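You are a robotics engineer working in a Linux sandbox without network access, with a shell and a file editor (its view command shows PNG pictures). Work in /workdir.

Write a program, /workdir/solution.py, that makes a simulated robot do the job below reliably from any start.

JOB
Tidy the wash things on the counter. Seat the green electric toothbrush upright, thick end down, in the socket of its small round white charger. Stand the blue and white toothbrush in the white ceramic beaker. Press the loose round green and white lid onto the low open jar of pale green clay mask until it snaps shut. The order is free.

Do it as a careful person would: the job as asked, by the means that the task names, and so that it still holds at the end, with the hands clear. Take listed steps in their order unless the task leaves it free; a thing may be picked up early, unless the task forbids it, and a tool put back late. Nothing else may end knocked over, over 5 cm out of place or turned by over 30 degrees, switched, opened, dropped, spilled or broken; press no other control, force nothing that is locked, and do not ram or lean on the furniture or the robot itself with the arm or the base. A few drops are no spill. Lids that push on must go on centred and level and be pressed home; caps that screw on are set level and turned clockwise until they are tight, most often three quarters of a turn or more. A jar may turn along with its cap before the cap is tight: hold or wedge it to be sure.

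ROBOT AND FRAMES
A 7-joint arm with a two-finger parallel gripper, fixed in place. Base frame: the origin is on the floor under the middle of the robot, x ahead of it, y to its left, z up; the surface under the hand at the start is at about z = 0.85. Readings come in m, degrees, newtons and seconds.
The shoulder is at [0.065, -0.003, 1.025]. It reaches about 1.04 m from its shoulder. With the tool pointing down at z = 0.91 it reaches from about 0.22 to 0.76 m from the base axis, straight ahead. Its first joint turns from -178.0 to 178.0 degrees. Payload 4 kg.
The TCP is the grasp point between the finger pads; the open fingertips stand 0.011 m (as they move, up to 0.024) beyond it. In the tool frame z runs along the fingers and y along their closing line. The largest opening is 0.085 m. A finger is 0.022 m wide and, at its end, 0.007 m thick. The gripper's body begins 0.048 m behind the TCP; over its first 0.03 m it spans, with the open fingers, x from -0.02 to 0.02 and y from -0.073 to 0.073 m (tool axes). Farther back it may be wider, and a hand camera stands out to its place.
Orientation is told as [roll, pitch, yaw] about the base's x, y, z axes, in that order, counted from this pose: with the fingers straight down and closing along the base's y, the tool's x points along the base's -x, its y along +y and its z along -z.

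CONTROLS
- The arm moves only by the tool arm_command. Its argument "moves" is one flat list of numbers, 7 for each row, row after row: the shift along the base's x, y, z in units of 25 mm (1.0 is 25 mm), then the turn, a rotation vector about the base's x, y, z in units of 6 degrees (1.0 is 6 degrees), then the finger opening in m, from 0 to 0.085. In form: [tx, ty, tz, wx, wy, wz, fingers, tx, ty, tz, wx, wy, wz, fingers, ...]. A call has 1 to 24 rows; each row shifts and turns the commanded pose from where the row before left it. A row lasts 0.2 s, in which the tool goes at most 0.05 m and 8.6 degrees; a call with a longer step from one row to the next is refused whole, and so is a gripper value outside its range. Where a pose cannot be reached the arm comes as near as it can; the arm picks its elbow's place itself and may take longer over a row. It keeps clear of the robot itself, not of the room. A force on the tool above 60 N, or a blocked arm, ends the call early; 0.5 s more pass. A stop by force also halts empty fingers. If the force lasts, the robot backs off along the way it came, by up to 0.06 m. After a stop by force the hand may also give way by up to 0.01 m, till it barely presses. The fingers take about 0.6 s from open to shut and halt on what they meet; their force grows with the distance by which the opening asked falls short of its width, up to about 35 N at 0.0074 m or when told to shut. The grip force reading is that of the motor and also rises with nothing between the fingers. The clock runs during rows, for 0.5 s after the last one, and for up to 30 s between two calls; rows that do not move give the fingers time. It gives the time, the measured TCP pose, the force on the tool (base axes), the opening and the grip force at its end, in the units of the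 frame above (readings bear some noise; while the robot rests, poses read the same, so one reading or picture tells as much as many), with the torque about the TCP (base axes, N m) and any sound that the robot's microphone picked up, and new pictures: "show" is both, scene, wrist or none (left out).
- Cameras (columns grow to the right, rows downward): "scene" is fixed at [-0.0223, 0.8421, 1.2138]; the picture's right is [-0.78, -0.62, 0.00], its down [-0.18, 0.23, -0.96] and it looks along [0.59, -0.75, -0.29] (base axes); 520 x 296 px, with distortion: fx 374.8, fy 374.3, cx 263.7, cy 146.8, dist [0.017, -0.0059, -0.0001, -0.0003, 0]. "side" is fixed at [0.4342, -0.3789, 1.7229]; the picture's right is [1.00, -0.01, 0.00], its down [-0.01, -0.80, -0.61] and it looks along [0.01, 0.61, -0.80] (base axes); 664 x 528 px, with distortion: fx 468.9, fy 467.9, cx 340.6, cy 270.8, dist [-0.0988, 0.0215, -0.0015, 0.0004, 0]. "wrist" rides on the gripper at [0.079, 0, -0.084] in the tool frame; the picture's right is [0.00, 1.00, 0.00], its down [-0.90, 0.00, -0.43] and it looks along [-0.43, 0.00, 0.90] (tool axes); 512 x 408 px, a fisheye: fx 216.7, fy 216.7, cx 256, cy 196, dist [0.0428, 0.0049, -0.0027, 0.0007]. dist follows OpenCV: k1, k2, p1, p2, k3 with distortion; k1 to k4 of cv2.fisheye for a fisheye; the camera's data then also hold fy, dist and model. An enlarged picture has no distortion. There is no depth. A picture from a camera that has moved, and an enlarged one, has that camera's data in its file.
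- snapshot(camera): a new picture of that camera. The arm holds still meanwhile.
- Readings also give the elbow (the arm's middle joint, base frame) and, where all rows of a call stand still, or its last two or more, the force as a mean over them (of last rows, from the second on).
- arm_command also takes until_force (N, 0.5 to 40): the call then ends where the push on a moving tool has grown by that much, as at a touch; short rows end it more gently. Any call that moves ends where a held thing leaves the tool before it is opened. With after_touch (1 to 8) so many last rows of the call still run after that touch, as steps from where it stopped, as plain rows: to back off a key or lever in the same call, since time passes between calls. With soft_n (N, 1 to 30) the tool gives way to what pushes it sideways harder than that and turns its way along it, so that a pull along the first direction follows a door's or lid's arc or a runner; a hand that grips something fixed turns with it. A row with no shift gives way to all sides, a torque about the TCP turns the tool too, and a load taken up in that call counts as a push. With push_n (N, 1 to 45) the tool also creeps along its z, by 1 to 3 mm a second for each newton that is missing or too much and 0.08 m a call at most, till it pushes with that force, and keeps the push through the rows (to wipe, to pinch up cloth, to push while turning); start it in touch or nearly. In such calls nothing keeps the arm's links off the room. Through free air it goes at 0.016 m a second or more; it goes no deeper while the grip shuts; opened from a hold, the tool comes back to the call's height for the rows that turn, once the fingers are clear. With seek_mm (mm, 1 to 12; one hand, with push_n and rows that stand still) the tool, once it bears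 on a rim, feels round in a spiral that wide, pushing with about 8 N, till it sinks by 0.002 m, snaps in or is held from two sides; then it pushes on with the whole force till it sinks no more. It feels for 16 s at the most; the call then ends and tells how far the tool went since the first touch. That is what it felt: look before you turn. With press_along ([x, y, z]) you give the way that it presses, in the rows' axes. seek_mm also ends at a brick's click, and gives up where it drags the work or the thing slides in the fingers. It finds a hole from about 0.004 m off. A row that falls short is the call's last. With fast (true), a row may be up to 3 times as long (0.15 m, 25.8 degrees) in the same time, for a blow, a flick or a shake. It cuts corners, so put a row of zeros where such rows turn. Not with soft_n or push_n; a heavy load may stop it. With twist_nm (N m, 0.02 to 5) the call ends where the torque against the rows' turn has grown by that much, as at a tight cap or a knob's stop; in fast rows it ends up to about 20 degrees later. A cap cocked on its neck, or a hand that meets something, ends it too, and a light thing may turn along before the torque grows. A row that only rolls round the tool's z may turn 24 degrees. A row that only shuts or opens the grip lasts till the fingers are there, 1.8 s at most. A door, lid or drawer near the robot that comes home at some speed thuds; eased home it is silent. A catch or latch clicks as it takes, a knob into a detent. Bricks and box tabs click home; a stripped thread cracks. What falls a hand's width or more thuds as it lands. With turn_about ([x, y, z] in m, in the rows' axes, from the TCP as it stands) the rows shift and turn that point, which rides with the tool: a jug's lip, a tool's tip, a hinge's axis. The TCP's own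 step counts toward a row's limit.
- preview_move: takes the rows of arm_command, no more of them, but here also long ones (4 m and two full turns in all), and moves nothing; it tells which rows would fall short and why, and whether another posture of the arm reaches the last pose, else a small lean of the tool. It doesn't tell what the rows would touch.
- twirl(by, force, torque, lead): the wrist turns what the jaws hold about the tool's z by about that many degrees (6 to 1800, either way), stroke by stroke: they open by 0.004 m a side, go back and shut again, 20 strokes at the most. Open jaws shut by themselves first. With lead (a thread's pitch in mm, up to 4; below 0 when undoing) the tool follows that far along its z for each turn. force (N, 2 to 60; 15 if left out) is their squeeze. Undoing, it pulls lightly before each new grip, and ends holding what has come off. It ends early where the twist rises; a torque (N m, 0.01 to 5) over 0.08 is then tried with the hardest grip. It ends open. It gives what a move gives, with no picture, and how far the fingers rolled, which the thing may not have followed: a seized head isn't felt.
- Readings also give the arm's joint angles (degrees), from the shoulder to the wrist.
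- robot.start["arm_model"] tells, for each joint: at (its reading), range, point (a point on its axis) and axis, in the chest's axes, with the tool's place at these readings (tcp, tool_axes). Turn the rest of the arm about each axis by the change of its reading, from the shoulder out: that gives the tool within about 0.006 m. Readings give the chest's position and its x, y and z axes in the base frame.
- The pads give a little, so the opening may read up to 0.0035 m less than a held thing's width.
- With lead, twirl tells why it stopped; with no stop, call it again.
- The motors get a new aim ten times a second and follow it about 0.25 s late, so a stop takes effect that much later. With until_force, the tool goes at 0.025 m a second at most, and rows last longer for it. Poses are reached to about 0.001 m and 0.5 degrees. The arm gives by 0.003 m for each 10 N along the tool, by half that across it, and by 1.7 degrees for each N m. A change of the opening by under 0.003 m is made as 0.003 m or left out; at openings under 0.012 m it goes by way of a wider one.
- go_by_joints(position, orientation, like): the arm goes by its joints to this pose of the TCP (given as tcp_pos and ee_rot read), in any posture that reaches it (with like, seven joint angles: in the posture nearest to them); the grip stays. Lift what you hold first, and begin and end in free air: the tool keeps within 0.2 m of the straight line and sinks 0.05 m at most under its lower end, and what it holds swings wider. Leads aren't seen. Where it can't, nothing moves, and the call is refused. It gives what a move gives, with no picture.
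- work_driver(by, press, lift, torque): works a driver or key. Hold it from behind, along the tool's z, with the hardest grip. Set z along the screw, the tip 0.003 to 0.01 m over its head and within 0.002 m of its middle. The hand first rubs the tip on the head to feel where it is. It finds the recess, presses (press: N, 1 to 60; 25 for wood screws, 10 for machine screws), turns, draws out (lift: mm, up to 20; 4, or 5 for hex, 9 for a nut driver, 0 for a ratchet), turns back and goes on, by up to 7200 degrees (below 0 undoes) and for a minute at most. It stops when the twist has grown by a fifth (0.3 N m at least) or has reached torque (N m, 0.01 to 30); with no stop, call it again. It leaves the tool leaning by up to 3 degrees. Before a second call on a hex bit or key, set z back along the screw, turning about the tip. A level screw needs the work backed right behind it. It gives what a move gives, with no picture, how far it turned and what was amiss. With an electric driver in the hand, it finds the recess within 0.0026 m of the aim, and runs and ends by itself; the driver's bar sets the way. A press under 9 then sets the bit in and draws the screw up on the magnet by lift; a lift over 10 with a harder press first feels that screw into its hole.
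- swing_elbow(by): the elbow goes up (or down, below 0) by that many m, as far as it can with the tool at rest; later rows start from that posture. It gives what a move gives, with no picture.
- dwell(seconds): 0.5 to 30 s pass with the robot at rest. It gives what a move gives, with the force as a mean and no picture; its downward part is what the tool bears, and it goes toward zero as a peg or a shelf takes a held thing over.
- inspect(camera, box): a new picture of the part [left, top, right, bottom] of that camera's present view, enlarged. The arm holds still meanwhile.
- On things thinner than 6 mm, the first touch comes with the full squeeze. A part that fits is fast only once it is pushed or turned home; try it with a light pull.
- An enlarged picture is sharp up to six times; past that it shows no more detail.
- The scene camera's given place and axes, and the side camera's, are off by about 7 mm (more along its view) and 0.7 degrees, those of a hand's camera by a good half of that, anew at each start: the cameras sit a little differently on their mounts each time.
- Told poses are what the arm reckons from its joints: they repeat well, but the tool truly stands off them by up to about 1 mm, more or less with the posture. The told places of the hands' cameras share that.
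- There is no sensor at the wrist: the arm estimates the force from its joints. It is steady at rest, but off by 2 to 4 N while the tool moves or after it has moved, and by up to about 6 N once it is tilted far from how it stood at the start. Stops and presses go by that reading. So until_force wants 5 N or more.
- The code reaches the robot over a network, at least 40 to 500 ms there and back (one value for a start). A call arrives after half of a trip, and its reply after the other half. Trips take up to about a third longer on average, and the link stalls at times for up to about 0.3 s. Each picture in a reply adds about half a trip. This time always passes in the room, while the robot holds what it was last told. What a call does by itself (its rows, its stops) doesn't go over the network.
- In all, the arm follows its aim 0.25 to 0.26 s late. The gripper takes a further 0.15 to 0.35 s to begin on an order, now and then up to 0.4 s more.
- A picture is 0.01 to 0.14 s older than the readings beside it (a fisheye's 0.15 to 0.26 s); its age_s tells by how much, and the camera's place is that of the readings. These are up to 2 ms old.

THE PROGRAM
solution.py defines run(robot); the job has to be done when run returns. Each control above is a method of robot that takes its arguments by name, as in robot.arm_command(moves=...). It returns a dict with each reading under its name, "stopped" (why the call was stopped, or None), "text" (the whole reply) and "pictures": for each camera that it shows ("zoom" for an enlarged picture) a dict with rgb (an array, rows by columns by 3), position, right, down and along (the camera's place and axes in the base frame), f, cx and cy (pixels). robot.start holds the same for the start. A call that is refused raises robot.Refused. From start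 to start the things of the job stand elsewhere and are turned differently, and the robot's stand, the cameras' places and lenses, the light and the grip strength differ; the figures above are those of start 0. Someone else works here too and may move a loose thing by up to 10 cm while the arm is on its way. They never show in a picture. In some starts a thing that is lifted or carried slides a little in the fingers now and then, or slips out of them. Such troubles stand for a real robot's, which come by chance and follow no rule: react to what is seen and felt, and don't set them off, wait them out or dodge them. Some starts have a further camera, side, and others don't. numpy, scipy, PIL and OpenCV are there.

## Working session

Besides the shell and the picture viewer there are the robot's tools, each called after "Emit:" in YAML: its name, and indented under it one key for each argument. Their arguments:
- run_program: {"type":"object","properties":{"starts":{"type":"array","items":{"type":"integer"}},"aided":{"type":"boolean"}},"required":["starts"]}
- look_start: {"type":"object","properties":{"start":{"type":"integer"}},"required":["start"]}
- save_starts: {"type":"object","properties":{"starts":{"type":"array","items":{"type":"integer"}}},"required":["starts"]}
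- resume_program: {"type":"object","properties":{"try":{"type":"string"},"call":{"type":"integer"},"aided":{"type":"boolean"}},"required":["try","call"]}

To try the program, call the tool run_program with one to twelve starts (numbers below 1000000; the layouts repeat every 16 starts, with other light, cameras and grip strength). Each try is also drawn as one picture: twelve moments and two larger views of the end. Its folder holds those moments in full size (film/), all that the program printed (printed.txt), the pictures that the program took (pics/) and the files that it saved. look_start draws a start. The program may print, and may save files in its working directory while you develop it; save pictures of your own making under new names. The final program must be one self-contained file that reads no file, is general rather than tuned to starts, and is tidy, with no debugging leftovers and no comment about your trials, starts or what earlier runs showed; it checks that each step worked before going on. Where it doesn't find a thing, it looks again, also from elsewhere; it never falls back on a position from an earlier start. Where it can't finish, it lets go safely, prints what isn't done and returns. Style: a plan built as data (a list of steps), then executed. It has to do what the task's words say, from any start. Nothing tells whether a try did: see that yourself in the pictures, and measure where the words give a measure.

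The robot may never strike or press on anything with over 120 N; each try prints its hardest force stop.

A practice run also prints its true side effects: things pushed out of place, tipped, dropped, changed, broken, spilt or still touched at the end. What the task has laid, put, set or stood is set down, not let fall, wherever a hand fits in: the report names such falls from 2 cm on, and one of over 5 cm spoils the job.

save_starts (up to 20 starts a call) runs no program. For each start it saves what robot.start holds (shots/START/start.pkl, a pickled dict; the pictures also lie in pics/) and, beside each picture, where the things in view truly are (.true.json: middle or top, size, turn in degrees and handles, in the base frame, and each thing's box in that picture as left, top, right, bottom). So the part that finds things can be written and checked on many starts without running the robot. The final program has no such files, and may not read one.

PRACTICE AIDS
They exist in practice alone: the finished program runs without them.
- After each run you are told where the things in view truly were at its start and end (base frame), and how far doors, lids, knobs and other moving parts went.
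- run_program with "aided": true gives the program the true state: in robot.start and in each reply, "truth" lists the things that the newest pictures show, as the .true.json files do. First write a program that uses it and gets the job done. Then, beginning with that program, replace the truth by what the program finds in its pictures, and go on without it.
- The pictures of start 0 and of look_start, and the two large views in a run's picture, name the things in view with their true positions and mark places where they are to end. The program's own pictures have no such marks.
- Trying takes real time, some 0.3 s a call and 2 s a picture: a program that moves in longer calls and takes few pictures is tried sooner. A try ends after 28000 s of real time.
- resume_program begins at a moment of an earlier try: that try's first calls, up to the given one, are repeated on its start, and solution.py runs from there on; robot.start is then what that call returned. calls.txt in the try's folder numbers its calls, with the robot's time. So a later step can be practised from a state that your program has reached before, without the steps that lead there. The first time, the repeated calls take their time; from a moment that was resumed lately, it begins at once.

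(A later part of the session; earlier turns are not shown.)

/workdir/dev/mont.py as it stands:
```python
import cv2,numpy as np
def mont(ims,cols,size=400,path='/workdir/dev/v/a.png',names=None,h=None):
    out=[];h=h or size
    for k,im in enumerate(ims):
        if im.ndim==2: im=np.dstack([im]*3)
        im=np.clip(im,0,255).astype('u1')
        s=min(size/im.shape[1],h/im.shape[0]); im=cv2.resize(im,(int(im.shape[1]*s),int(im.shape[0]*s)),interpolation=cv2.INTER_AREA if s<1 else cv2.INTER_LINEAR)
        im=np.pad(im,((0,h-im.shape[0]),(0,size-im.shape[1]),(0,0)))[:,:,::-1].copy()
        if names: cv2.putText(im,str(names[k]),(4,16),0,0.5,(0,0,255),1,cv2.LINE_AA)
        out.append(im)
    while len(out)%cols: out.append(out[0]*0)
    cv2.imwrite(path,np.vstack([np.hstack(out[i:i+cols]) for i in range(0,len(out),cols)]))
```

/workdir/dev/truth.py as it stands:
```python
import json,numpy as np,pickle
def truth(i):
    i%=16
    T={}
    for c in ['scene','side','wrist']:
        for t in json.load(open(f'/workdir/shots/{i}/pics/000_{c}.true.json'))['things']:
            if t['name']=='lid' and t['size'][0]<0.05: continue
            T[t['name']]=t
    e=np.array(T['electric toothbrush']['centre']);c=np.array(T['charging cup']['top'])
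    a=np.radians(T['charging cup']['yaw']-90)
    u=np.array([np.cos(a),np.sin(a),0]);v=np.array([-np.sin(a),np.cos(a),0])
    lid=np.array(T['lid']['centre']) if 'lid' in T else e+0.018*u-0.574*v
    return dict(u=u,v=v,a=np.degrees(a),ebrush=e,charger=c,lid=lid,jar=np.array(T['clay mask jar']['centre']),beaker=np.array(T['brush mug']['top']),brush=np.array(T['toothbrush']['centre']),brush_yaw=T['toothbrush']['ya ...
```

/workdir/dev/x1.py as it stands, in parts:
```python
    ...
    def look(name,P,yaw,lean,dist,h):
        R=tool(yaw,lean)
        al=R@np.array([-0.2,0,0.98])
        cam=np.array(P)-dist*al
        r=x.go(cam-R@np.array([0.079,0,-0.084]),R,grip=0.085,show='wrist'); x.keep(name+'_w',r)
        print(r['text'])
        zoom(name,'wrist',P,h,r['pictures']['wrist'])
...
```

View /workdir/dev/v/a.png

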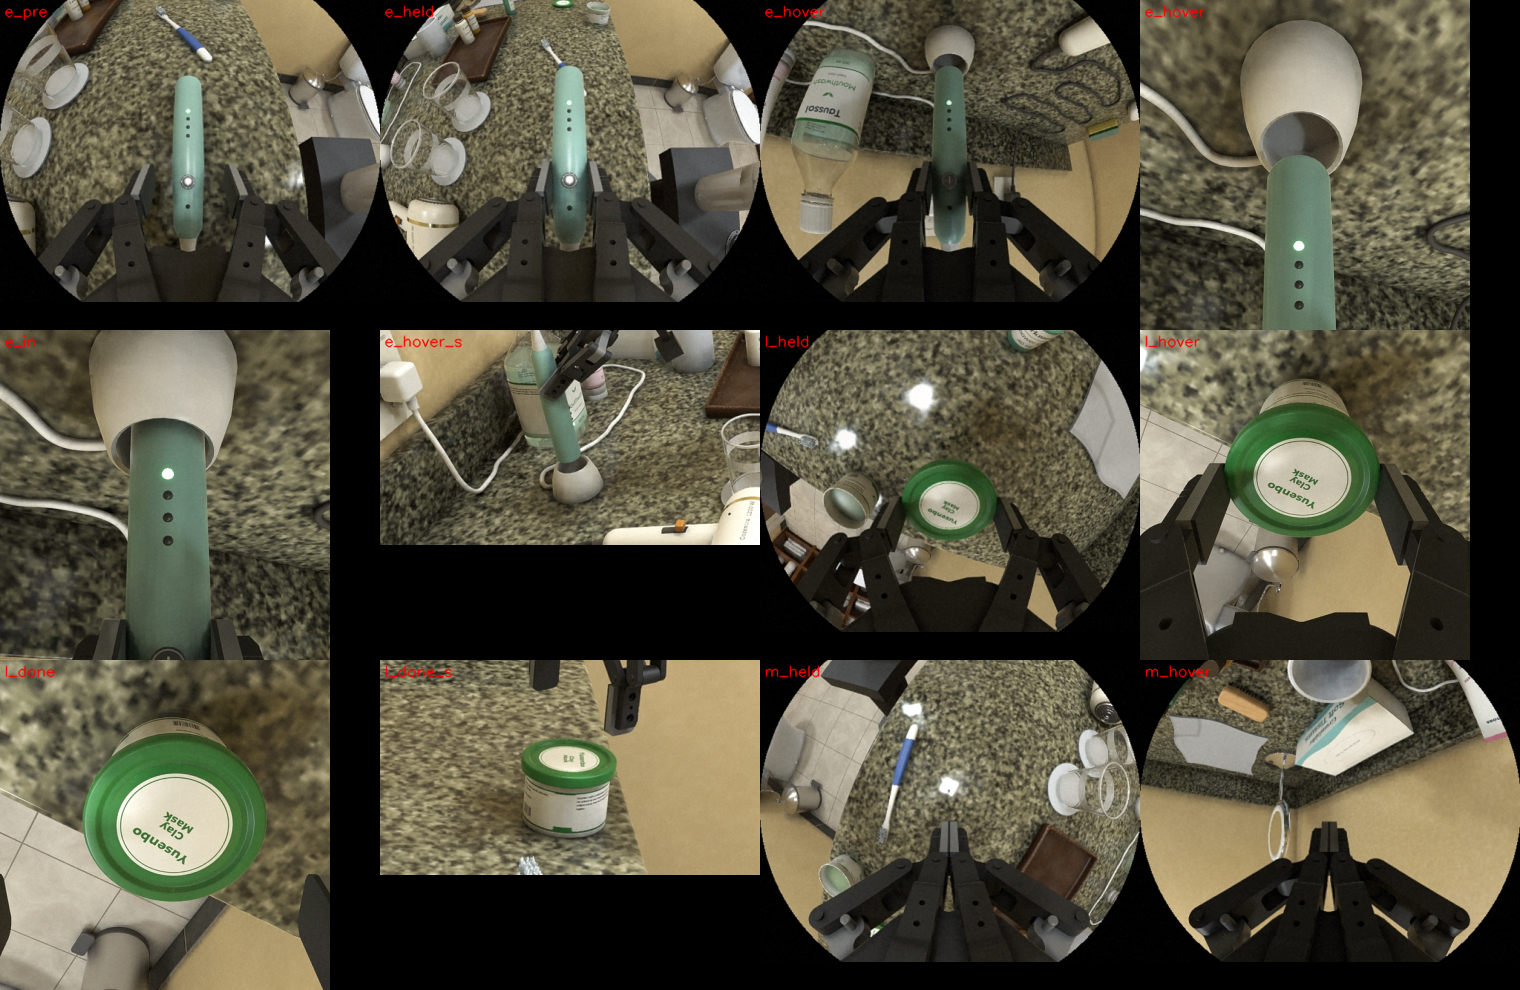

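```bash
cd /workdir; mkdir -p dev/src; cat > dev/src/a_head.py <<'EOF'
"""Tidy the wash things: electric toothbrush into its charger, toothbrush into the beaker, lid onto the jar.

The hand camera surveys the counter, is calibrated on the stone's grain and finds the six things by their
shape and colour. PLAN, at the end of the file, lists the steps; each looks before it acts and checks its result.
Lengths are in metres and angles in degrees; places are in the base frame unless said otherwise.
"""
import itertools
from dataclasses import dataclass

import cv2
import numpy as np
from scipy import ndimage
from scipy.optimize import least_squares
from scipy.spatial.transform import Rotation

UP = np.array([0.0, 0.0, 1.0])
TOOL_DOWN = np.diag([-1.0, 1.0, -1.0])
COUNTER_Z = 0.85


class Setback(Exception):
    """A step did not work; its chore is begun again from a fresh look."""


# ---------------------------------------------------------------------------------------------- geometry

def unit(v):
    return v / np.linalg.norm(v, axis=-1, keepdims=True)


def heading(angle):
    """The level unit vector at this angle from the base's x."""
    return np.array([np.cos(np.radians(angle)), np.sin(np.radians(angle)), 0.0])


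def bearing(v):
    return np.degrees(np.arctan2(v[1], v[0]))


def wrap(angle):
    return (angle + 180.0) % 360.0 - 180.0


def angle_between(a, b):
    return np.degrees(np.arctan2(np.linalg.norm(np.cross(a, b)), np.dot(a, b)))


def turn(vector):
    """The matrix of a rotation vector."""
    return Rotation.from_rotvec(vector, degrees=True).as_matrix()


def turn_vector(matrix):
    return Rotation.from_matrix(matrix).as_rotvec(degrees=True)


def turn_onto(a, b):
    """The rotation vector of the shortest turn that takes direction a to direction b."""
    axis = np.cross(a, b)
    return axis / max(np.linalg.norm(axis), 1e-9) * angle_between(a, b)


def tool_axes(yaw, lean):
    """The tool's axes at this yaw, its fingers leaning from straight down toward the camera's side."""
    return turn(UP * yaw) @ TOOL_DOWN @ turn([0.0, lean, 0.0])


def apart(a, b):
    """The level distance between two places."""
    return float(np.hypot(a[0] - b[0], a[1] - b[1]))


def at_height(place, z):
    return np.array([place[0], place[1], z])


class Grid:
    """A level raster round a place; its rows run along the base's x and its columns along y."""

    def __init__(self, centre, half, step):
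        self.step = step
        count = np.round(np.broadcast_to(half, 2) / step).astype(int)
        self.origin = np.asarray(centre[:2]) - count * step
        self.shape = tuple(2 * count + 1)
        self.xy = self.origin + step * np.indices(self.shape).transpose(1, 2, 0)

    def points(self, z):
        return np.dstack([self.xy, np.full(self.shape, z)])

    def cell(self, points):
        return (np.asarray(points)[..., :2] - self.origin) / self.step

    def ring(self, inner, outer):
        """A kernel that averages over a ring."""
        reach = int(outer / self.step) + 1
        radius = self.step * np.hypot(*np.mgrid[-reach:reach + 1, -reach:reach + 1])
        kernel = np.clip(0.5 + np.minimum(radius - inner, outer - radius) / self.step, 0, 1)
        return (kernel / kernel.sum()).astype(np.float32)


# ---------------------------------------------------------------------------------------------- the hand

WIDE = 0.085
FINGER_HALF_WIDTH = 0.011


def fingertip(opening):
    """How far the fingertips stand beyond the TCP; they swing forward as they shut."""
    return 0.024 - 0.93 * (0.057 - np.sqrt(0.057 ** 2 - max(opening / 2 - 0.005, 0) ** 2))


def fingertip_depth(opening, lean):
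    """How far the lowest corner of a leaning finger lies under the TCP."""
    lean = np.radians(abs(lean))
    return fingertip(opening) * np.cos(lean) + FINGER_HALF_WIDTH * np.sin(lean)


def gripper_boxes(opening):
    """The gripper as boxes (x, y and z range) in the tool frame, each mirrored in y."""
    pad, tip = opening / 2, fingertip(opening)
    return [((-0.011, 0.011), (pad, pad + 0.008), (tip - 0.012, tip)),
            ((-0.011, 0.011), (pad, pad + 0.014), (tip - 0.040, tip - 0.012)),
            ((-0.018, 0.018), (max(pad - 0.012, 0), pad + 0.032), (tip - 0.062, tip - 0.040)),
            ((-0.020, 0.020), (0, 0.064 + 0.2 * pad), (-0.098, -0.048))]


WRIST_BOXES = [((-0.036, 0.036), (0, 0.036), (-0.160, -0.098)),     # coupling
               ((-0.042, 0.042), (0, 0.042), (-0.300, -0.160)),     # last link
               ((-0.056, -0.030), (0, 0.016), (-0.117, -0.078)),    # connector
               ((0.062, 0.101), (0, 0.015), (-0.113, -0.078)),      # hand camera
               ((0.036, 0.081), (0, 0.047), (-0.161, -0.138))]      # the arm's own sensor head


def box_points(boxes, spacing):
    parts = []
    for box in boxes:
        ticks = [np.linspace(low, high, int(np.ceil((high - low) / spacing)) + 1) for low, high in box]
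        points = np.stack(np.meshgrid(*ticks), -1).reshape(-1, 3)
        parts += [points, points * [1, -1, 1]]
    return np.concatenate(parts)


EOF
cat > dev/src/b_arm.py <<'EOF'
# ----------------------------------------------------------------------------------------------- the arm

class Arm:
    """Moves the tool along smooth paths and keeps the latest readings."""

    def __init__(self, robot):
        self.robot = robot
        self.opening = WIDE
        self.sounds = []
        self.read(robot.start)
        model = robot.start["arm_model"]
        joints = np.array(model["point"])
        self.shoulder = at_height(joints[0], joints[1][2]) + robot.start["chest position"]
        self.upper_arm = np.linalg.norm(joints[3] - joints[1])
        self.forearm = np.linalg.norm(joints[5] - joints[3])
        self.hand = np.linalg.norm(model["tcp"] - joints[5])

    def read(self, reply):
        self.place = np.array(reply["tcp_pos"])
        self.axes = Rotation.from_euler("xyz", reply["ee_rot"], degrees=True).as_matrix() @ TOOL_DOWN
        self.width = reply["grip_width"]
        self.force = np.array(reply.get("mean force", reply["force"]))
        self.roll = reply["joint angles"][6]
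        self.sounds += [line for line in reply["text"].splitlines() if line.startswith("heard")]
        return reply["stopped"]

    def reach(self, place, along):
        """With the elbow up: the distance from shoulder to wrist, and the forearm's direction."""
        span = place - self.hand * along - self.shoulder
        stretch = np.linalg.norm(span)
        cosine = (self.forearm ** 2 + stretch ** 2 - self.upper_arm ** 2) / (2 * self.forearm * stretch)
        dip = np.degrees(np.arccos(np.clip(cosine, -1, 1)))
        return stretch, turn(unit(np.cross(UP, span)) * dip) @ unit(span)

    def posture(self, place, axes):
        """With the elbow up: the arm's stretch, the wrist's bend and the last joint's roll."""
        along = axes[:, 2]
        stretch, forearm = self.reach(place, along)
        roll = np.degrees(np.arctan2(forearm @ axes[:, 1], forearm @ axes[:, 0]))
        return stretch, angle_between(forearm, along), roll

    def can_reach(self, place, axes):
        stretch, bend, _ = self.posture(place, axes)
        wrist = place - self.hand * axes[:, 2]
        return (0.28 < stretch < self.upper_arm + self.forearm - 0.004 and 18 < bend < 110
                and apart(wrist, self.shoulder) > 0.2)

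    def send(self, rows, **options):
        moves = [float(value) for row in rows for value in (*row, self.opening)]
        return self.read(self.robot.arm_command(moves=moves, **options))

    def rest(self, rows=1, **options):
        return self.send(np.zeros((rows, 6)), **options)

    def grip(self, opening):
        self.opening = opening
        self.rest(2)

    def rows_to(self, poses):
        poses = [(self.place, self.axes), *poses]
        return np.array([[*(b[0] - a[0]) / 0.025, *turn_vector(b[1] @ a[1].T) / 6.0]
                         for a, b in zip(poses, poses[1:])])

    def follow(self, path, speed):
        """Follow path(0..1) -> (place, axes), easing in and out of each call."""
        shares = np.linspace(0, 1, 61)
        rows = self.rows_to([path(share) for share in shares[1:]])
        effort = np.maximum(np.linalg.norm(rows[:, :3], axis=1) * 0.025 / (0.2 * speed),
                            np.linalg.norm(rows[:, 3:], axis=1) * 6.0 / 7.5)
        effort = np.r_[0, np.cumsum(effort + 1e-6)]
        calls = int(np.ceil(effort[-1] / 20))
        for call in range(calls):
            count = int(np.ceil(effort[-1] / calls)) + 2
            pace = np.minimum(np.minimum(np.arange(1, count + 1), np.arange(count, 0, -1)), 3)
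            marks = np.interp((call + np.cumsum(pace) / pace.sum()) * effort[-1] / calls, effort, shares)
            stopped = self.send([*self.rows_to([path(mark) for mark in marks]), np.zeros(6)])
            if stopped:
                raise Setback(f"a move was cut short ({stopped})")

    def line(self, place, axes=None, speed=0.15):
        start, start_axes = self.place, self.axes
        spin = np.zeros(3) if axes is None else turn_vector(axes @ start_axes.T)
        self.follow(lambda s: (start + s * (place - start), turn(s * spin) @ start_axes), speed)

    def swing(self, place, axes, speed=0.2):
        """Go round the base in an arc, rolling the wrist the way that keeps it off its end stop."""
        start, start_along = self.place - self.shoulder, self.axes[:, 2]
        end = place - self.shoulder
        first = self.roll + wrap(self.posture(self.place, self.axes)[2] - self.roll)
        last = self.posture(place, axes)[2]
        if abs(first + wrap(last - first)) < 185:
            last = first + wrap(last - first)
        sweep, tilt = wrap(bearing(end) - bearing(start)), turn_onto(start_along, axes[:, 2])

        def path(s):
            radius = (1 - s) * np.hypot(*start[:2]) + s * np.hypot(*end[:2])
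            here = self.shoulder + radius * heading(bearing(start) + s * sweep) + UP * ((1 - s) * start[2] + s * end[2])
            along = turn(s * tilt) @ start_along
            forearm = self.reach(here, along)[1]
            across = turn(-along * (first + s * (last - first))) @ unit(forearm - (forearm @ along) * along)
            return here, np.column_stack([across, np.cross(along, across), along])

        self.follow(path, speed)

    def feel(self, shift, force, step=0.003):
        """Creep by this shift; tell whether something stopped the tool on the way."""
        count = int(np.clip(np.ceil(np.linalg.norm(shift) / step), 1, 24))
        return bool(self.send([[*shift / count / 0.025, 0, 0, 0]] * count, until_force=force))

    def unfold(self, place, axes):
        """Take up the plain elbow-up posture at this pose."""
        like = [bearing(place - self.shoulder), 20, 0, 80, 0, 70, self.posture(place, axes)[2]]
        angles = Rotation.from_matrix(axes @ TOOL_DOWN).as_euler("xyz", degrees=True)
        try:
            self.read(self.robot.go_by_joints(position=place.tolist(), orientation=angles.tolist(),
                                              like=[float(angle) for angle in like]))
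        except self.robot.Refused:
            self.swing(place, axes)


EOF
cat > dev/src/c_view.py <<'EOF'
# ---------------------------------------------------------------------------------------------- pictures

STONE_COLOUR = np.array([100.0, 97.0, 74.0])


def blur(image, sigma):
    return cv2.GaussianBlur(np.asarray(image, np.float32), (0, 0), sigma)


def ramp(values, low, high):
    return np.clip((values - low) / (high - low), 0, 1).astype(np.float32)


def grain(rgb):
    """How speckled the picture is round each pixel; lone edges do not count."""
    light = np.log(blur(rgb.mean(axis=2), 0.7) + 25.0)
    speckle = np.clip(np.abs(light - blur(light, 2.0)) * 1000, 0, 255).astype(np.uint8)
    return cv2.medianBlur(speckle, 15) / 1000.0


class View:
    """One picture with its camera's geometry."""

    def __init__(self, picture):
        self.rgb = picture["rgb"].astype(np.float32)
        self.told_place = np.array(picture["position"], float)
        told_axes = np.column_stack([picture["right"], picture["down"], picture["along"]])
        self.told_axes = Rotation.from_matrix(told_axes).as_matrix()
        self.place, self.axes = self.told_place, self.told_axes
        self.focal = np.array([picture["f"], picture.get("fy", picture["f"])])
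        self.middle = np.array([picture["cx"], picture["cy"]]) - 0.5
        self.fisheye = picture.get("model") == "fisheye"
        terms = np.array(picture.get("dist", [0, 0]), float)
        self.warp = np.r_[1.0, terms if self.fisheye else terms[:2]][::-1]
        self.clear = np.ones(self.rgb.shape[:2], np.float32)
        if self.fisheye:
            rows, columns = np.indices(self.clear.shape)
            self.clear[np.hypot(columns - self.middle[0], rows - self.middle[1]) > 0.49 * self.rgb.shape[1]] = 0

    def remount(self, mount):
        """Correct the told pose by a shift and a rotation vector in the camera's own axes."""
        self.place = self.told_place + self.told_axes @ mount[:3]
        self.axes = self.told_axes @ turn(mount[3:])

    def pixels(self, points):
        local = (points - self.place) @ self.axes
        off = np.hypot(local[..., 0], local[..., 1]) + 1e-12
        angle = np.arctan2(off, local[..., 2])
        plain = angle if self.fisheye else np.tan(np.minimum(angle, 1.4))
        scale = plain * np.polyval(self.warp, np.minimum(plain, 1.6) ** 2) / off
        return self.middle + self.focal * local[..., :2] * scale[..., None]

    def rays(self, pixels):
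        flat = (pixels - self.middle) / self.focal
        plain = bent = np.linalg.norm(flat, axis=-1, keepdims=True) + 1e-12
        for _ in range(6):
            plain = bent / np.polyval(self.warp, plain ** 2)
        angle = plain if self.fisheye else np.arctan(plain)
        return np.concatenate([flat / bent * np.sin(angle), np.cos(angle)], axis=-1) @ self.axes.T

    def on_level(self, pixels, z):
        rays = self.rays(pixels)
        return self.place + rays * (z - self.place[2]) / rays[..., 2:]

    def sample(self, image, points):
        """The image's values where a two-dimensional array of points appears in it."""
        return cv2.remap(image, self.pixels(points).astype(np.float32), None, cv2.INTER_LINEAR)

    def hide(self, points):
        """Mark what lies behind these points as out of sight."""
        for column, row in np.clip(self.pixels(points), -1000, 2000).astype(int):
            cv2.circle(self.clear, (int(column), int(row)), int(0.04 * self.focal[0]), 0, -1)


def find_counter(views, z):
    """The direction from the base to the counter and the distance of its front edge."""
    grid = Grid([0, 0], 0.75, 0.01)
    points = grid.points(z)
    votes = np.zeros(grid.shape)
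    for view in views:
        speckle = grain(view.rgb)
        stone = speckle > 0.45 * np.percentile(speckle[view.clear > 0], 90)
        votes += view.sample(np.where(stone, 1, -0.6).astype(np.float32) * view.clear, points)
    votes[np.linalg.norm(grid.xy, axis=2) > 0.75] = 0
    edges = np.arange(0.15, 0.8, 0.01)
    options = []
    for angle in range(-180, 180, 2):
        beyond = np.cumsum(np.histogram(points @ heading(angle), edges, weights=votes)[0][::-1])[::-1]
        options.append((beyond.max(), angle, edges[beyond.argmax()]))
    return max(options)[1:]


EOF
cat > dev/build.sh <<'EOF'
#!/bin/bash
cd /workdir; cat dev/src/*.py > dev/sol.py
if [ "$1" = final ]; then cp dev/sol.py solution.py; elif [ -n "$1" ]; then cat dev/sol.py "$@" > solution.py; fi
EOF
chmod +x dev/build.sh; dev/build.sh; cd dev; python3 -c "
from sol import *
from truth import *
for i in range(16):
    d=pickle.load(open(f'../shots/{i}/start.pkl','rb'));T=truth(i)
    class R: start=d
    arm=Arm(R)
    w=View(d['pictures']['wrist']); w.hide(arm.place+box_points(gripper_boxes(0.085),0.005)@arm.axes.T); s=View(d['pictures']['scene'])
    out=[]
    for vs in ([w],[s],[w,s]):
        a,e=find_counter(vs,0.85); out+=['%4.0f %.3f |'%(wrap(a-T['a']),T['ebrush']@T['u']-e)]
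    print(i,*out,np.round(arm.posture(arm.place,arm.axes),2),d['joint angles'][5:])
# pixel convention: zoom against fisheye
for run in ('002_start0','003_start13'):
  L=dict(pickle.load(open(f'../runs/{run}/log.pkl','rb')))
  for n,r in L.items():
    P=r['pictures']
    if 'zoom' in P and ('wrist' in P or n+'_w' in L):
        w=View(P['wrist'] if 'wrist' in P else L[n+'_w']['pictures']['wrist']);z=View(P['zoom'])
        px=np.indices(z.rgb.shape[:2]).transpose(1,2,0)[...,::-1].astype(float)
        a=w.sample(w.rgb.mean(2),z.place+z.rays(px)*0.2); b=blur(z.rgb.mean(2),z.focal[0]/216*0.7)
        a=a-blur(a,12);b=b-blur(b,12)
        _,M=cv2.findTransformECC(a,b,np.eye(2,3,dtype='f4'),cv2.MOTION_AFFINE)
        print(n,np.round((M@[256,256,1]-256)/z.focal*216.7,2),np.round(np.diag(M),4))
"
```

```text
0    0 0.139 |    4 0.129 |    2 0.129 | [  0.54  90.44 118.54] [90.4, 118.6]
1    9 0.213 |    5 0.163 |    5 0.173 | [  0.58  90.44 166.15] [94.5, 144.4]
2    2 0.140 |    2 0.120 |    2 0.130 | [   0.6    95.68 -149.07] [95.8, -143.8]
3   -2 0.144 |    4 0.144 |    4 0.144 | [  0.54  88.91 106.62] [88.9, 106.8]
4    3 0.147 |    3 0.127 |    3 0.147 | [  0.55  82.3  153.27] [83.5, 141.6]
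5    2 0.139 |  -12 0.159 |  -10 0.149 | [ 0.55 86.87 85.35] [86.9, 85.3]
6    1 0.149 |    3 0.149 |    3 0.149 | [  0.52  88.23 146.68] [88.2, 146.7]
7    7 0.190 |    3 0.130 |    1 0.130 | [   0.6    86.62 -139.8 ] [86.9, -134.2]
8    6 0.191 |    2 0.141 |    4 0.161 | [   0.56   97.07 -178.49] [106.3, -141.0]
9    3 0.156 |    3 0.126 |    1 0.136 | [  0.56  83.   132.66] [83.1, 132.5]
10    2 0.140 |    4 0.140 |    2 0.140 | [  0.57  97.46 119.62] [97.4, 120.1]
11    0 0.140 |    2 0.130 |    2 0.140 | [   0.58   92.11 -113.47] [92.3, -109.5]
12    2 0.156 |    2 0.126 |    0 0.136 | [   0.56   86.11 -179.77] [99.4, -141.1]
13    0 0.142 |    2 0.132 |    0 0.142 | [  0.56  97.35 179.33] [106.2, -143.9]
14    4 0.162 |    4 0.132 |    2 0.132 | [   0.59   93.05 -163.67] [93.4, -156.6]
15    1 0.140 |    1 0.210 |    3 0.210 | [   0.57   87.91 -156.77] [88.3, -149.8]
ebrush [0.36 0.14] [0.9991 1.0002]
brush [-0.29 -0.67] [1.0028 1.004 ]
jar [-0.43 -0.93] [1.0032 1.0076]
lid [-0.31 -0.84] [1.0042 1.0075]
beaker [-0.57 -0.04] [1.0067 1.008 ]
charger [-0.53 -0.57] [0.9987 0.9999]
e_pre [-0.46 -0.59] [1.0028 1.0083]
e_held [-0.06  0.66] [1.0016 1.0005]Traceback (most recent call last):
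  File "<string>", line 23, in <module>
    _,M=cv2.findTransformECC(a,b,np.eye(2,3,dtype='f4'),cv2.MOTION_AFFINE)
        ~~~~~~~~~~~~~~~~~~~~^^^^^^^^^^^^^^^^^^^^^^^^^^^^^^^^^^^^^^^^^^^^^^
cv2.error: OpenCV(4.12.0) /io/opencv/modules/video/src/ecc.cpp:589: error: (-7:Iterations do not converge) The algorithm stopped before its convergence. The correlation is going to be minimized. Images may be uncorrelated or non-overlapped in function 'findTransformECC'
```

```bash
cd /workdir; cat > dev/x3.py <<'EOF'
import pickle
STATIONS = [(0.06, -0.10, 0.27, 75, 15), (0.10, 0.12, 0.27, -20, 30), (0.30, -0.05, 0.29, 5, 35),
            (0.30, -0.30, 0.29, 10, 35), (0.10, -0.50, 0.25, -60, 20), (0.10, -0.40, 0.25, 60, 10), (0.10, -0.17, 0.25, -90, 15)]
def run(robot):
    arm=Arm(robot)
    P=robot.start['pictures']
    w=View(P['wrist']); w.hide(arm.place+box_points(gripper_boxes(0.085),0.005)@arm.axes.T)
    inward,edge=find_counter([w,View(P['scene'])],0.85)
    log=dict(inward=inward,edge=edge,start=robot.start,shots=[],zooms=[])
    for k,(deep,side,high,look,lean) in enumerate(STATIONS):
        place=heading(inward)*(edge+0.04+deep)+heading(inward+90)*side+UP*(0.85+high)
        axes=tool_axes(inward+look+180,lean)
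        (arm.swing if k else arm.unfold)(place,axes)
        arm.rest()
        r=robot.snapshot(camera='wrist')
        print(k,arm.can_reach(place,axes),np.round((arm.place-place)*1000,1),np.round(turn_vector(arm.axes@axes.T),1),arm.roll)
        log['shots'].append((r['pictures']['wrist'],arm.place,arm.axes,arm.width,r.get('truth')))
        if k==1:
            for b in ([206,100,306,200],[80,60,180,160],[330,60,430,160],[206,0,306,100],[136,0,376,240]):
                log['zooms'].append(robot.inspect(camera='wrist',box=b)['pictures']['zoom'])
    pickle.dump(log,open('log.pkl','wb'))
EOF
dev/build.sh dev/x3.py
```

```text
(no output)
```

Emit:
run_program:
  starts: [20,21,23,27]

```text
start 20: the program ran to its end; ended at 38 s after 27 calls; force stops 0; side effects: none; picture: runs/004_start20/film.png
truly, at the start (base frame, m): electric toothbrush middle [0.321, 0.266, 0.864], turned -141.0 degrees; charging cup top [0.698, 0.516, 0.863], turned 129.0 degrees; toothbrush middle [0.641, 0.086, 0.858], turned 133.0 degrees; brush mug top [0.809, 0.303, 0.857], turned -71.0 degrees; clay mask jar middle [0.591, -0.037, 0.875], turned -83.0 degrees; toothbrush key middle [0.325, 0.261, 0.878], slid to -0.0 (shut 0.0, open 0.002); hair dryer middle [0.448, 0.534, 0.888], turned 129.0 degrees; tumbler middle [0.519, 0.371, 0.903], turned 129.0 degrees; hair dryer switch middle [0.49, 0.499, 0.904], slid to 0.0 (shut 0.0, open 0.016)
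truly, at the end (base frame, m): electric toothbrush middle [0.321, 0.266, 0.864], turned -141.0 degrees; charging cup top [0.698, 0.516, 0.863], turned 129.0 degrees; toothbrush middle [0.641, 0.086, 0.858], turned 133.0 degrees; brush mug top [0.809, 0.303, 0.857], turned -71.0 degrees; clay mask jar middle [0.591, -0.037, 0.875], turned -83.0 degrees; toothbrush key middle [0.325, 0.261, 0.878], slid to -0.0 (shut 0.0, open 0.002); tumbler middle [0.559, 0.274, 0.903], turned 129.0 degrees; coaster middle [0.559, 0.274, 0.852], turned 129.0 degrees; tumbler middle [0.519, 0.371, 0.903], turned 129.0 degrees; coaster middle [0.519, 0.371, 0.852], turned 129.0 degrees; lid middle [0.78, 0.144, 0.938], turned -47.0 degrees; guest tray middle [0.731, 0.157, 0.861], turned 129.0 degrees; small conditioner bottle middle [0.78, 0.144, 0.899], turned -47.0 degrees; hair dryer middle [0.448, 0.534, 0.888], turned 129.0 degrees; hair dryer switch middle [0.49, 0.499, 0.904], slid to 0.0 (shut 0.0, open 0.016); lid middle [0.811, 0.106, 0.938], turned -56.0 degrees
truly, parts that move: toothbrush key slides from 0 (shut) to 2 (open) mm: -0 at the start, -0 to -0 on the way, -0 at the end; hair dryer switch slides from 0 (shut) to 16 (open) mm: 0 at the start, 0 to 0 on the way, 0 at the end
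0 True [ 0.1  0.2 -0.2] [ 0.2 -0.  -0. ] 100.9
1 True [-0.5  0.2  0.2] [ 0.1  0.2 -0. ] -71.5
2 True [ 0.1 -0.7 -0.2] [-0.3 -0.2 -0. ] 4.1
3 True [-0.4 -0.   0.1] [ 0.   0.3 -0.1] 42.8
4 True [ 0.3  0.2 -0.4] [ 0.1 -0.3  0.1] -11.3
5 True [-0.1  0.2 -0.1] [-0.1 -0.2  0.1] 99.5
6 True [-0.   0.1  0.1] [ 0.1  0.2 -0. ] -85.4

start 21: the program ran to its end; ended at 39 s after 27 calls; force stops 0; side effects: none; picture: runs/004_start21/film.png
truly, at the start (base frame, m): electric toothbrush middle [0.06, 0.369, 0.864], turned -90.0 degrees; charging cup top [0.104, 0.819, 0.863], turned 180.0 degrees; toothbrush middle [0.281, 0.384, 0.858], turned 150.0 degrees; brush mug top [0.187, 0.688, 0.857], turned -5.0 degrees; clay mask jar middle [0.47, 0.344, 0.875], turned -68.0 degrees; tumbler middle [0.204, 0.559, 0.903], turned 180.0 degrees; toothbrush key middle [0.066, 0.369, 0.878], slid to -0.0 (shut 0.0, open 0.002); coaster middle [0.204, 0.559, 0.852], turned 180.0 degrees; lid middle [0.444, 0.648, 0.938], turned 4.0 degrees; guest tray middle [0.404, 0.618, 0.861], turned 180.0 degrees; lid middle [0.594, 0.558, 0.932], turned 10.0 degrees; lid middle [0.494, 0.648, 0.938], turned -5.0 degrees; lid middle [0.634, 0.388, 0.855], turned 180.0 degrees; small conditioner bottle middle [0.444, 0.648, 0.899], turned 4.0 degrees; tumbler middle [0.104, 0.589, 0.903], turned 180.0 degrees; small shower gel bottle middle [0.594, 0.558, 0.893], turned 10.0 degrees
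truly, at the end (base frame, m): electric toothbrush middle [0.06, 0.369, 0.864], turned -90.0 degrees; charging cup top [0.104, 0.819, 0.863], turned 180.0 degrees; toothbrush middle [0.281, 0.384, 0.858], turned 150.0 degrees; brush mug top [0.187, 0.688, 0.857], turned -5.0 degrees; clay mask jar middle [0.47, 0.344, 0.875], turned -68.0 degrees; toothbrush key middle [0.066, 0.369, 0.878], slid to -0.0 (shut 0.0, open 0.002); tumbler middle [0.204, 0.559, 0.903], turned 180.0 degrees; tumbler middle [0.104, 0.589, 0.903], turned 180.0 degrees; coaster middle [0.204, 0.559, 0.852], turned 180.0 degrees; coaster middle [0.104, 0.589, 0.852], turned 180.0 degrees; hair dryer middle [-0.067, 0.637, 0.888], turned 180.0 degrees; toothbrush beaker middle [0.187, 0.688, 0.903], turned -5.0 degrees; hair dryer switch middle [-0.014, 0.647, 0.904], slid to 0.0 (shut 0.0, open 0.016); guest tray middle [0.404, 0.618, 0.861], turned 180.0 degrees; lid middle [0.444, 0.648, 0.938], turned 4.0 degrees; small conditioner bottle middle [0.444, 0.648, 0.899], turned 4.0 degrees
truly, parts that move: toothbrush key slides from 0 (shut) to 2 (open) mm: -0 at the start, -0 to -0 on the way, -0 at the end; hair dryer switch slides from 0 (shut) to 16 (open) mm: 0 at the start, 0 to 0 on the way, 0 at the end
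0 True [0.3 0.4 0.1] [0.  0.2 0.1] 97.0
1 True [104.1   2.4   0. ] [-13.1  -4.2  34.9] -10.8
2 True [0.6 0.2 0.2] [-0.2  0.2  0.2] -21.6
3 True [-0.7  0.2  0.3] [ 0.3  0.3 -0.1] 13.3
4 True [ 0.2  0.1 -0.1] [-0.1  0.  -0. ] -33.9
5 True [-0.4  0.2  0.1] [ 0.  -0.1 -0.1] 74.3
6 True [-0.3 -0.2  0.4] [-0.   0.1 -0.2] -97.0

start 23: the program ran to its end; ended at 38 s after 27 calls; force stops 0; side effects: none; picture: runs/004_start23/film.png
truly, at the start (base frame, m): electric toothbrush middle [0.379, 0.028, 0.864], turned -177.0 degrees; charging cup top [0.831, 0.009, 0.863], turned 93.0 degrees; toothbrush middle [0.336, -0.239, 0.858], turned -22.0 degrees; brush mug top [0.73, -0.079, 0.857], turned -21.0 degrees; clay mask jar middle [0.328, -0.654, 0.875], turned -146.0 degrees; tumbler middle [0.602, -0.004, 0.903], turned 93.0 degrees; hair dryer middle [0.64, 0.17, 0.888], turned 93.0 degrees; toothbrush key middle [0.38, 0.021, 0.878], slid to -0.0 (shut 0.0, open 0.002); hair dryer switch middle [0.653, 0.117, 0.904], slid to 0.0 (shut 0.0, open 0.016); coaster middle [0.602, -0.004, 0.852], turned 93.0 degrees; tumbler middle [0.577, -0.105, 0.903], turned 93.0 degrees; coaster middle [0.577, -0.105, 0.852], turned 93.0 degrees; toothbrush beaker middle [0.73, -0.079, 0.903], turned -21.0 degrees; toothbrush charger middle [0.831, 0.009, 0.87], turned 93.0 degrees; guest tray middle [0.649, -0.302, 0.861], turned 93.0 degrees; hair dryer cord middle [0.824, 0.276, 0.86]
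truly, at the end (base frame, m): electric toothbrush middle [0.379, 0.028, 0.864], turned -177.0 degrees; charging cup top [0.831, 0.009, 0.863], turned 93.0 degrees; toothbrush middle [0.336, -0.239, 0.858], turned -22.0 degrees; brush mug top [0.73, -0.079, 0.857], turned -21.0 degrees; clay mask jar middle [0.328, -0.654, 0.875], turned -146.0 degrees; toothbrush key middle [0.38, 0.021, 0.878], slid to -0.0 (shut 0.0, open 0.002); tumbler middle [0.577, -0.105, 0.903], turned 93.0 degrees; coaster middle [0.577, -0.105, 0.852], turned 93.0 degrees; tumbler middle [0.602, -0.004, 0.903], turned 93.0 degrees; coaster middle [0.602, -0.004, 0.852], turned 93.0 degrees; lid middle [0.681, -0.34, 0.938], turned -83.0 degrees; guest tray middle [0.649, -0.302, 0.861], turned 93.0 degrees; toothbrush beaker middle [0.73, -0.079, 0.903], turned -21.0 degrees; hair dryer middle [0.64, 0.17, 0.888], turned 93.0 degrees; hair dryer switch middle [0.653, 0.117, 0.904], slid to 0.0 (shut 0.0, open 0.016); small conditioner bottle middle [0.681, -0.34, 0.899], turned -83.0 degrees
truly, parts that move: toothbrush key slides from 0 (shut) to 2 (open) mm: -0 at the start, -0 to -0 on the way, -0 at the end; hair dryer switch slides from 0 (shut) to 16 (open) mm: 0 at the start, 0 to 0 on the way, 0 at the end
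0 True [-0.3  0.  -0.2] [0.  0.2 0.1] 109.2
1 True [0.3 0.4 0. ] [-0.2  0.  -0. ] -48.2
2 True [-0.4 -0.8  0. ] [ 0.  -0.  -0.1] 14.6
3 True [-0.1 -0.2 -0.3] [-0.1 -0.  -0.2] 49.6
4 True [0.3 0.6 0.8] [ 0.1 -0.1  0.3] -4.1
5 True [-0.1 -0.7  0.3] [ 0.   0.1 -0.2] 104.6
6 True [0.1 0.8 0. ] [0.1 0.1 0.4] -78.4

start 27: the program ran to its end; ended at 46 s after 27 calls; force stops 0; side effects: none; picture: runs/004_start27/film.png
truly, at the start (base frame, m): electric toothbrush middle [0.377, 0.05, 0.864], turned -174.0 degrees; charging cup top [0.83, 0.051, 0.863], turned 96.0 degrees; toothbrush middle [0.516, -0.433, 0.858], turned -91.0 degrees; brush mug top [0.717, 0.046, 0.857], turned 62.0 degrees; clay mask jar middle [0.383, -0.393, 0.875], turned -136.0 degrees; toothbrush key middle [0.378, 0.043, 0.878], slid to -0.0 (shut 0.0, open 0.002); hair dryer middle [0.631, 0.203, 0.888], turned 96.0 degrees; tumbler middle [0.601, 0.028, 0.903], turned 96.0 degrees; hair dryer switch middle [0.647, 0.151, 0.904], slid to 0.0 (shut 0.0, open 0.016); tumbler middle [0.581, -0.075, 0.903], turned 96.0 degrees; coaster middle [0.601, 0.028, 0.852], turned 96.0 degrees; coaster middle [0.581, -0.075, 0.852], turned 96.0 degrees; toothbrush beaker middle [0.717, 0.046, 0.903], turned 62.0 degrees
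truly, at the end (base frame, m): electric toothbrush middle [0.377, 0.05, 0.864], turned -174.0 degrees; charging cup top [0.83, 0.051, 0.863], turned 96.0 degrees; toothbrush middle [0.516, -0.433, 0.858], turned -91.0 degrees; brush mug top [0.717, 0.046, 0.857], turned 62.0 degrees; clay mask jar middle [0.383, -0.393, 0.875], turned -136.0 degrees; tumbler middle [0.581, -0.075, 0.903], turned 96.0 degrees; toothbrush key middle [0.378, 0.043, 0.878], slid to -0.0 (shut 0.0, open 0.002); coaster middle [0.581, -0.075, 0.852], turned 96.0 degrees; tumbler middle [0.601, 0.028, 0.903], turned 96.0 degrees; coaster middle [0.601, 0.028, 0.852], turned 96.0 degrees; lid middle [0.695, -0.304, 0.938], turned -80.0 degrees; guest tray middle [0.661, -0.268, 0.861], turned 96.0 degrees; small conditioner bottle middle [0.695, -0.304, 0.899], turned -80.0 degrees; lid middle [0.7, -0.354, 0.938], turned -89.0 degrees; toothbrush beaker middle [0.717, 0.046, 0.903], turned 62.0 degrees; hair dryer middle [0.631, 0.203, 0.888], turned 96.0 degrees
truly, parts that move: toothbrush key slides from 0 (shut) to 2 (open) mm: -0 at the start, -0 to -0 on the way, -0 at the end; hair dryer switch slides from 0 (shut) to 16 (open) mm: 0 at the start, 0 to 0 on the way, 0 at the end
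0 True [0.1 0.1 0.2] [-0.1  0.   0.3] 108.7
1 True [-0.3 -0.6 -0.3] [-0.2 -0.2 -0.4] -48.4
2 True [0.1 0.2 0.2] [0.1 0.3 0.2] 11.5
3 True [-0.4  0.5  0.4] [-0.1 -0.1 -0.1] 44.0
4 True [ 0.1 -0.  -0.4] [ 0.1 -0.3 -0.1] -8.8
5 True [ 0.2 -0.7 -0.1] [ 0.1 -0.  -0. ] 100.0
6 True [ 0.2 -0.5 -0.3] [ 0.3 -0.2 -0.1] -79.9
```

```bash
cd /workdir/dev; cat > wrap.py <<'EOF'


import pickle as _pickle, time as _time, builtins as _builtins, traceback as _traceback
_LOG = []
_TRACE = open('trace.txt', 'w')
_NAMES = ('electric toothbrush', 'toothbrush', 'toothbrush charger', 'clay mask jar', 'toothbrush beaker', 'charging cup', 'brush mug', 'lid')
def note(*a):
    with np.printoptions(precision=4, suppress=True, linewidth=200):
        _builtins.print('#', *a, file=_TRACE, flush=True)
    _LOG.append(('note', a, None))
class _Spy:
    def __init__(self, robot):
        self._r = robot; self.start = robot.start; self.Refused = robot.Refused; self.seen = {}
        _LOG.append(('start', {}, dict(robot.start)))
    def __getattr__(self, name):
        def call(**kw):
            try:
                r = getattr(self._r, name)(**kw)
            except self.Refused as e:
                note('REFUSED', name, e); raise
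            _LOG.append((name, kw, dict(r)))
            opts = {k: v for k, v in kw.items() if k != 'moves' and name != 'go_by_joints'}
            text = ' '.join(l for l in r['text'].split('\n') if not l.startswith(('chest', 'elbow', 'joints allow', 'torque', 'mean force')))
            for a, b in (('tcp_pos: ', ''), ('ee_rot: ', ''), ('grip_width:', 'w'), ('grip_force:', 'g'), ('joint angles:', 'q'), ('force:', 'F'), (', ', ' ')): text = text.replace(a, b)
            _builtins.print(len(_LOG) - 1, name[:4], len(kw.get('moves', [])) // 7, opts or '', text[:420], file=_TRACE, flush=True)
            for t in r.get('truth') or []:
                if t['name'] in _NAMES and (t['name'] != 'lid' or t['size'][0] > 0.05):
                    now = (t.get('centre', t.get('top')), t.get('yaw'), t.get('tilt'))
                    if self.seen.get(t['name']) != now:
                        self.seen[t['name']] = now
                        _builtins.print('   TRUE', t['name'], *now, file=_TRACE, flush=True)
            r = dict(r); r.pop('truth', None)
            return r
        return call
_run = run
def run(robot):
    try:
        _run(_Spy(robot))
    finally:
        _pickle.dump([e for e in _LOG if e[0] != 'note' or True], open('calls.pkl', 'wb'))
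EOF
python3 -c "
from sol import *
from mont import *
import pickle
for run in ('20','23'):
    L=pickle.load(open(f'../runs/004_start{run}/log.pkl','rb'))
    w=View(L['shots'][1][0])
    for zp in L['zooms']:
        z=View(zp)
        px=np.indices(z.rgb.shape[:2]).transpose(1,2,0)[...,::-1].astype(float)
        a=w.sample(w.rgb.mean(2),z.place+z.rays(px)*0.2); b=blur(z.rgb.mean(2),z.focal[0]/216*0.7)
        a=a-blur(a,12);b=b-blur(b,12)
        cc,M=cv2.findTransformECC(a,b,np.eye(2,3,dtype='f4'),cv2.MOTION_AFFINE)
        print(run,zp['f'],zp['cx'],zp['cy'],np.round(turn_vector(z.axes.T@w.axes),2),round(cc,2),np.round((M@[256,256,1]-256)/z.focal*216.7,2),np.round(np.diag(M),4))
L=pickle.load(open(f'../runs/004_start20/log.pkl','rb'));K=pickle.load(open(f'../runs/004_start21/log.pkl','rb'))
mont([s[0]['rgb'] for s in L['shots']]+[K['shots'][1][0]['rgb']],4,380,h=303)
"
```

```text
20 1028.6 255.8 492.1 [ 0. -0.  0.] 0.96 [0.15 0.1 ] [1.0005 1.0029]
20 624.0 740.8 596.3 [ 0.01 -0.   -0.  ] 0.92 [-0.06  0.09] [1.0011 1.0005]
20 632.7 -225.8 598.9 [ 0.01 -0.   -0.  ] 0.94 [-0.13  0.18] [0.9972 0.9999]
20 681.1 255.8 832.0 [ 0.01 -0.01  0.  ] 0.88 [ 0.12 -0.05] [0.9991 1.0038]
20 305.9 255.8 430.3 [ 0.01 -0.01  0.  ] 0.89 [0.15 0.11] [1.     1.0007]
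23 1028.6 255.8 492.1 [ 0.01 -0.    0.  ] 0.97 [0.15 0.09] [1.0009 1.0033]
23 624.0 740.8 596.3 [ 0.01 -0.   -0.  ] 0.93 [-0.17 -0.  ] [1.0018 1.0006]
23 632.7 -225.8 598.9 [ 0.01 -0.    0.  ] 0.95 [-0.07  0.11] [0.9978 1.0009]
23 681.1 255.8 832.0 [ 0.  0. -0.] 0.9 [ 0.09 -0.12] [1.0008 1.0035]
23 305.9 255.8 430.3 [0. 0. 0.] 0.89 [ 0.1  -0.02] [1.0004 1.0015]
```

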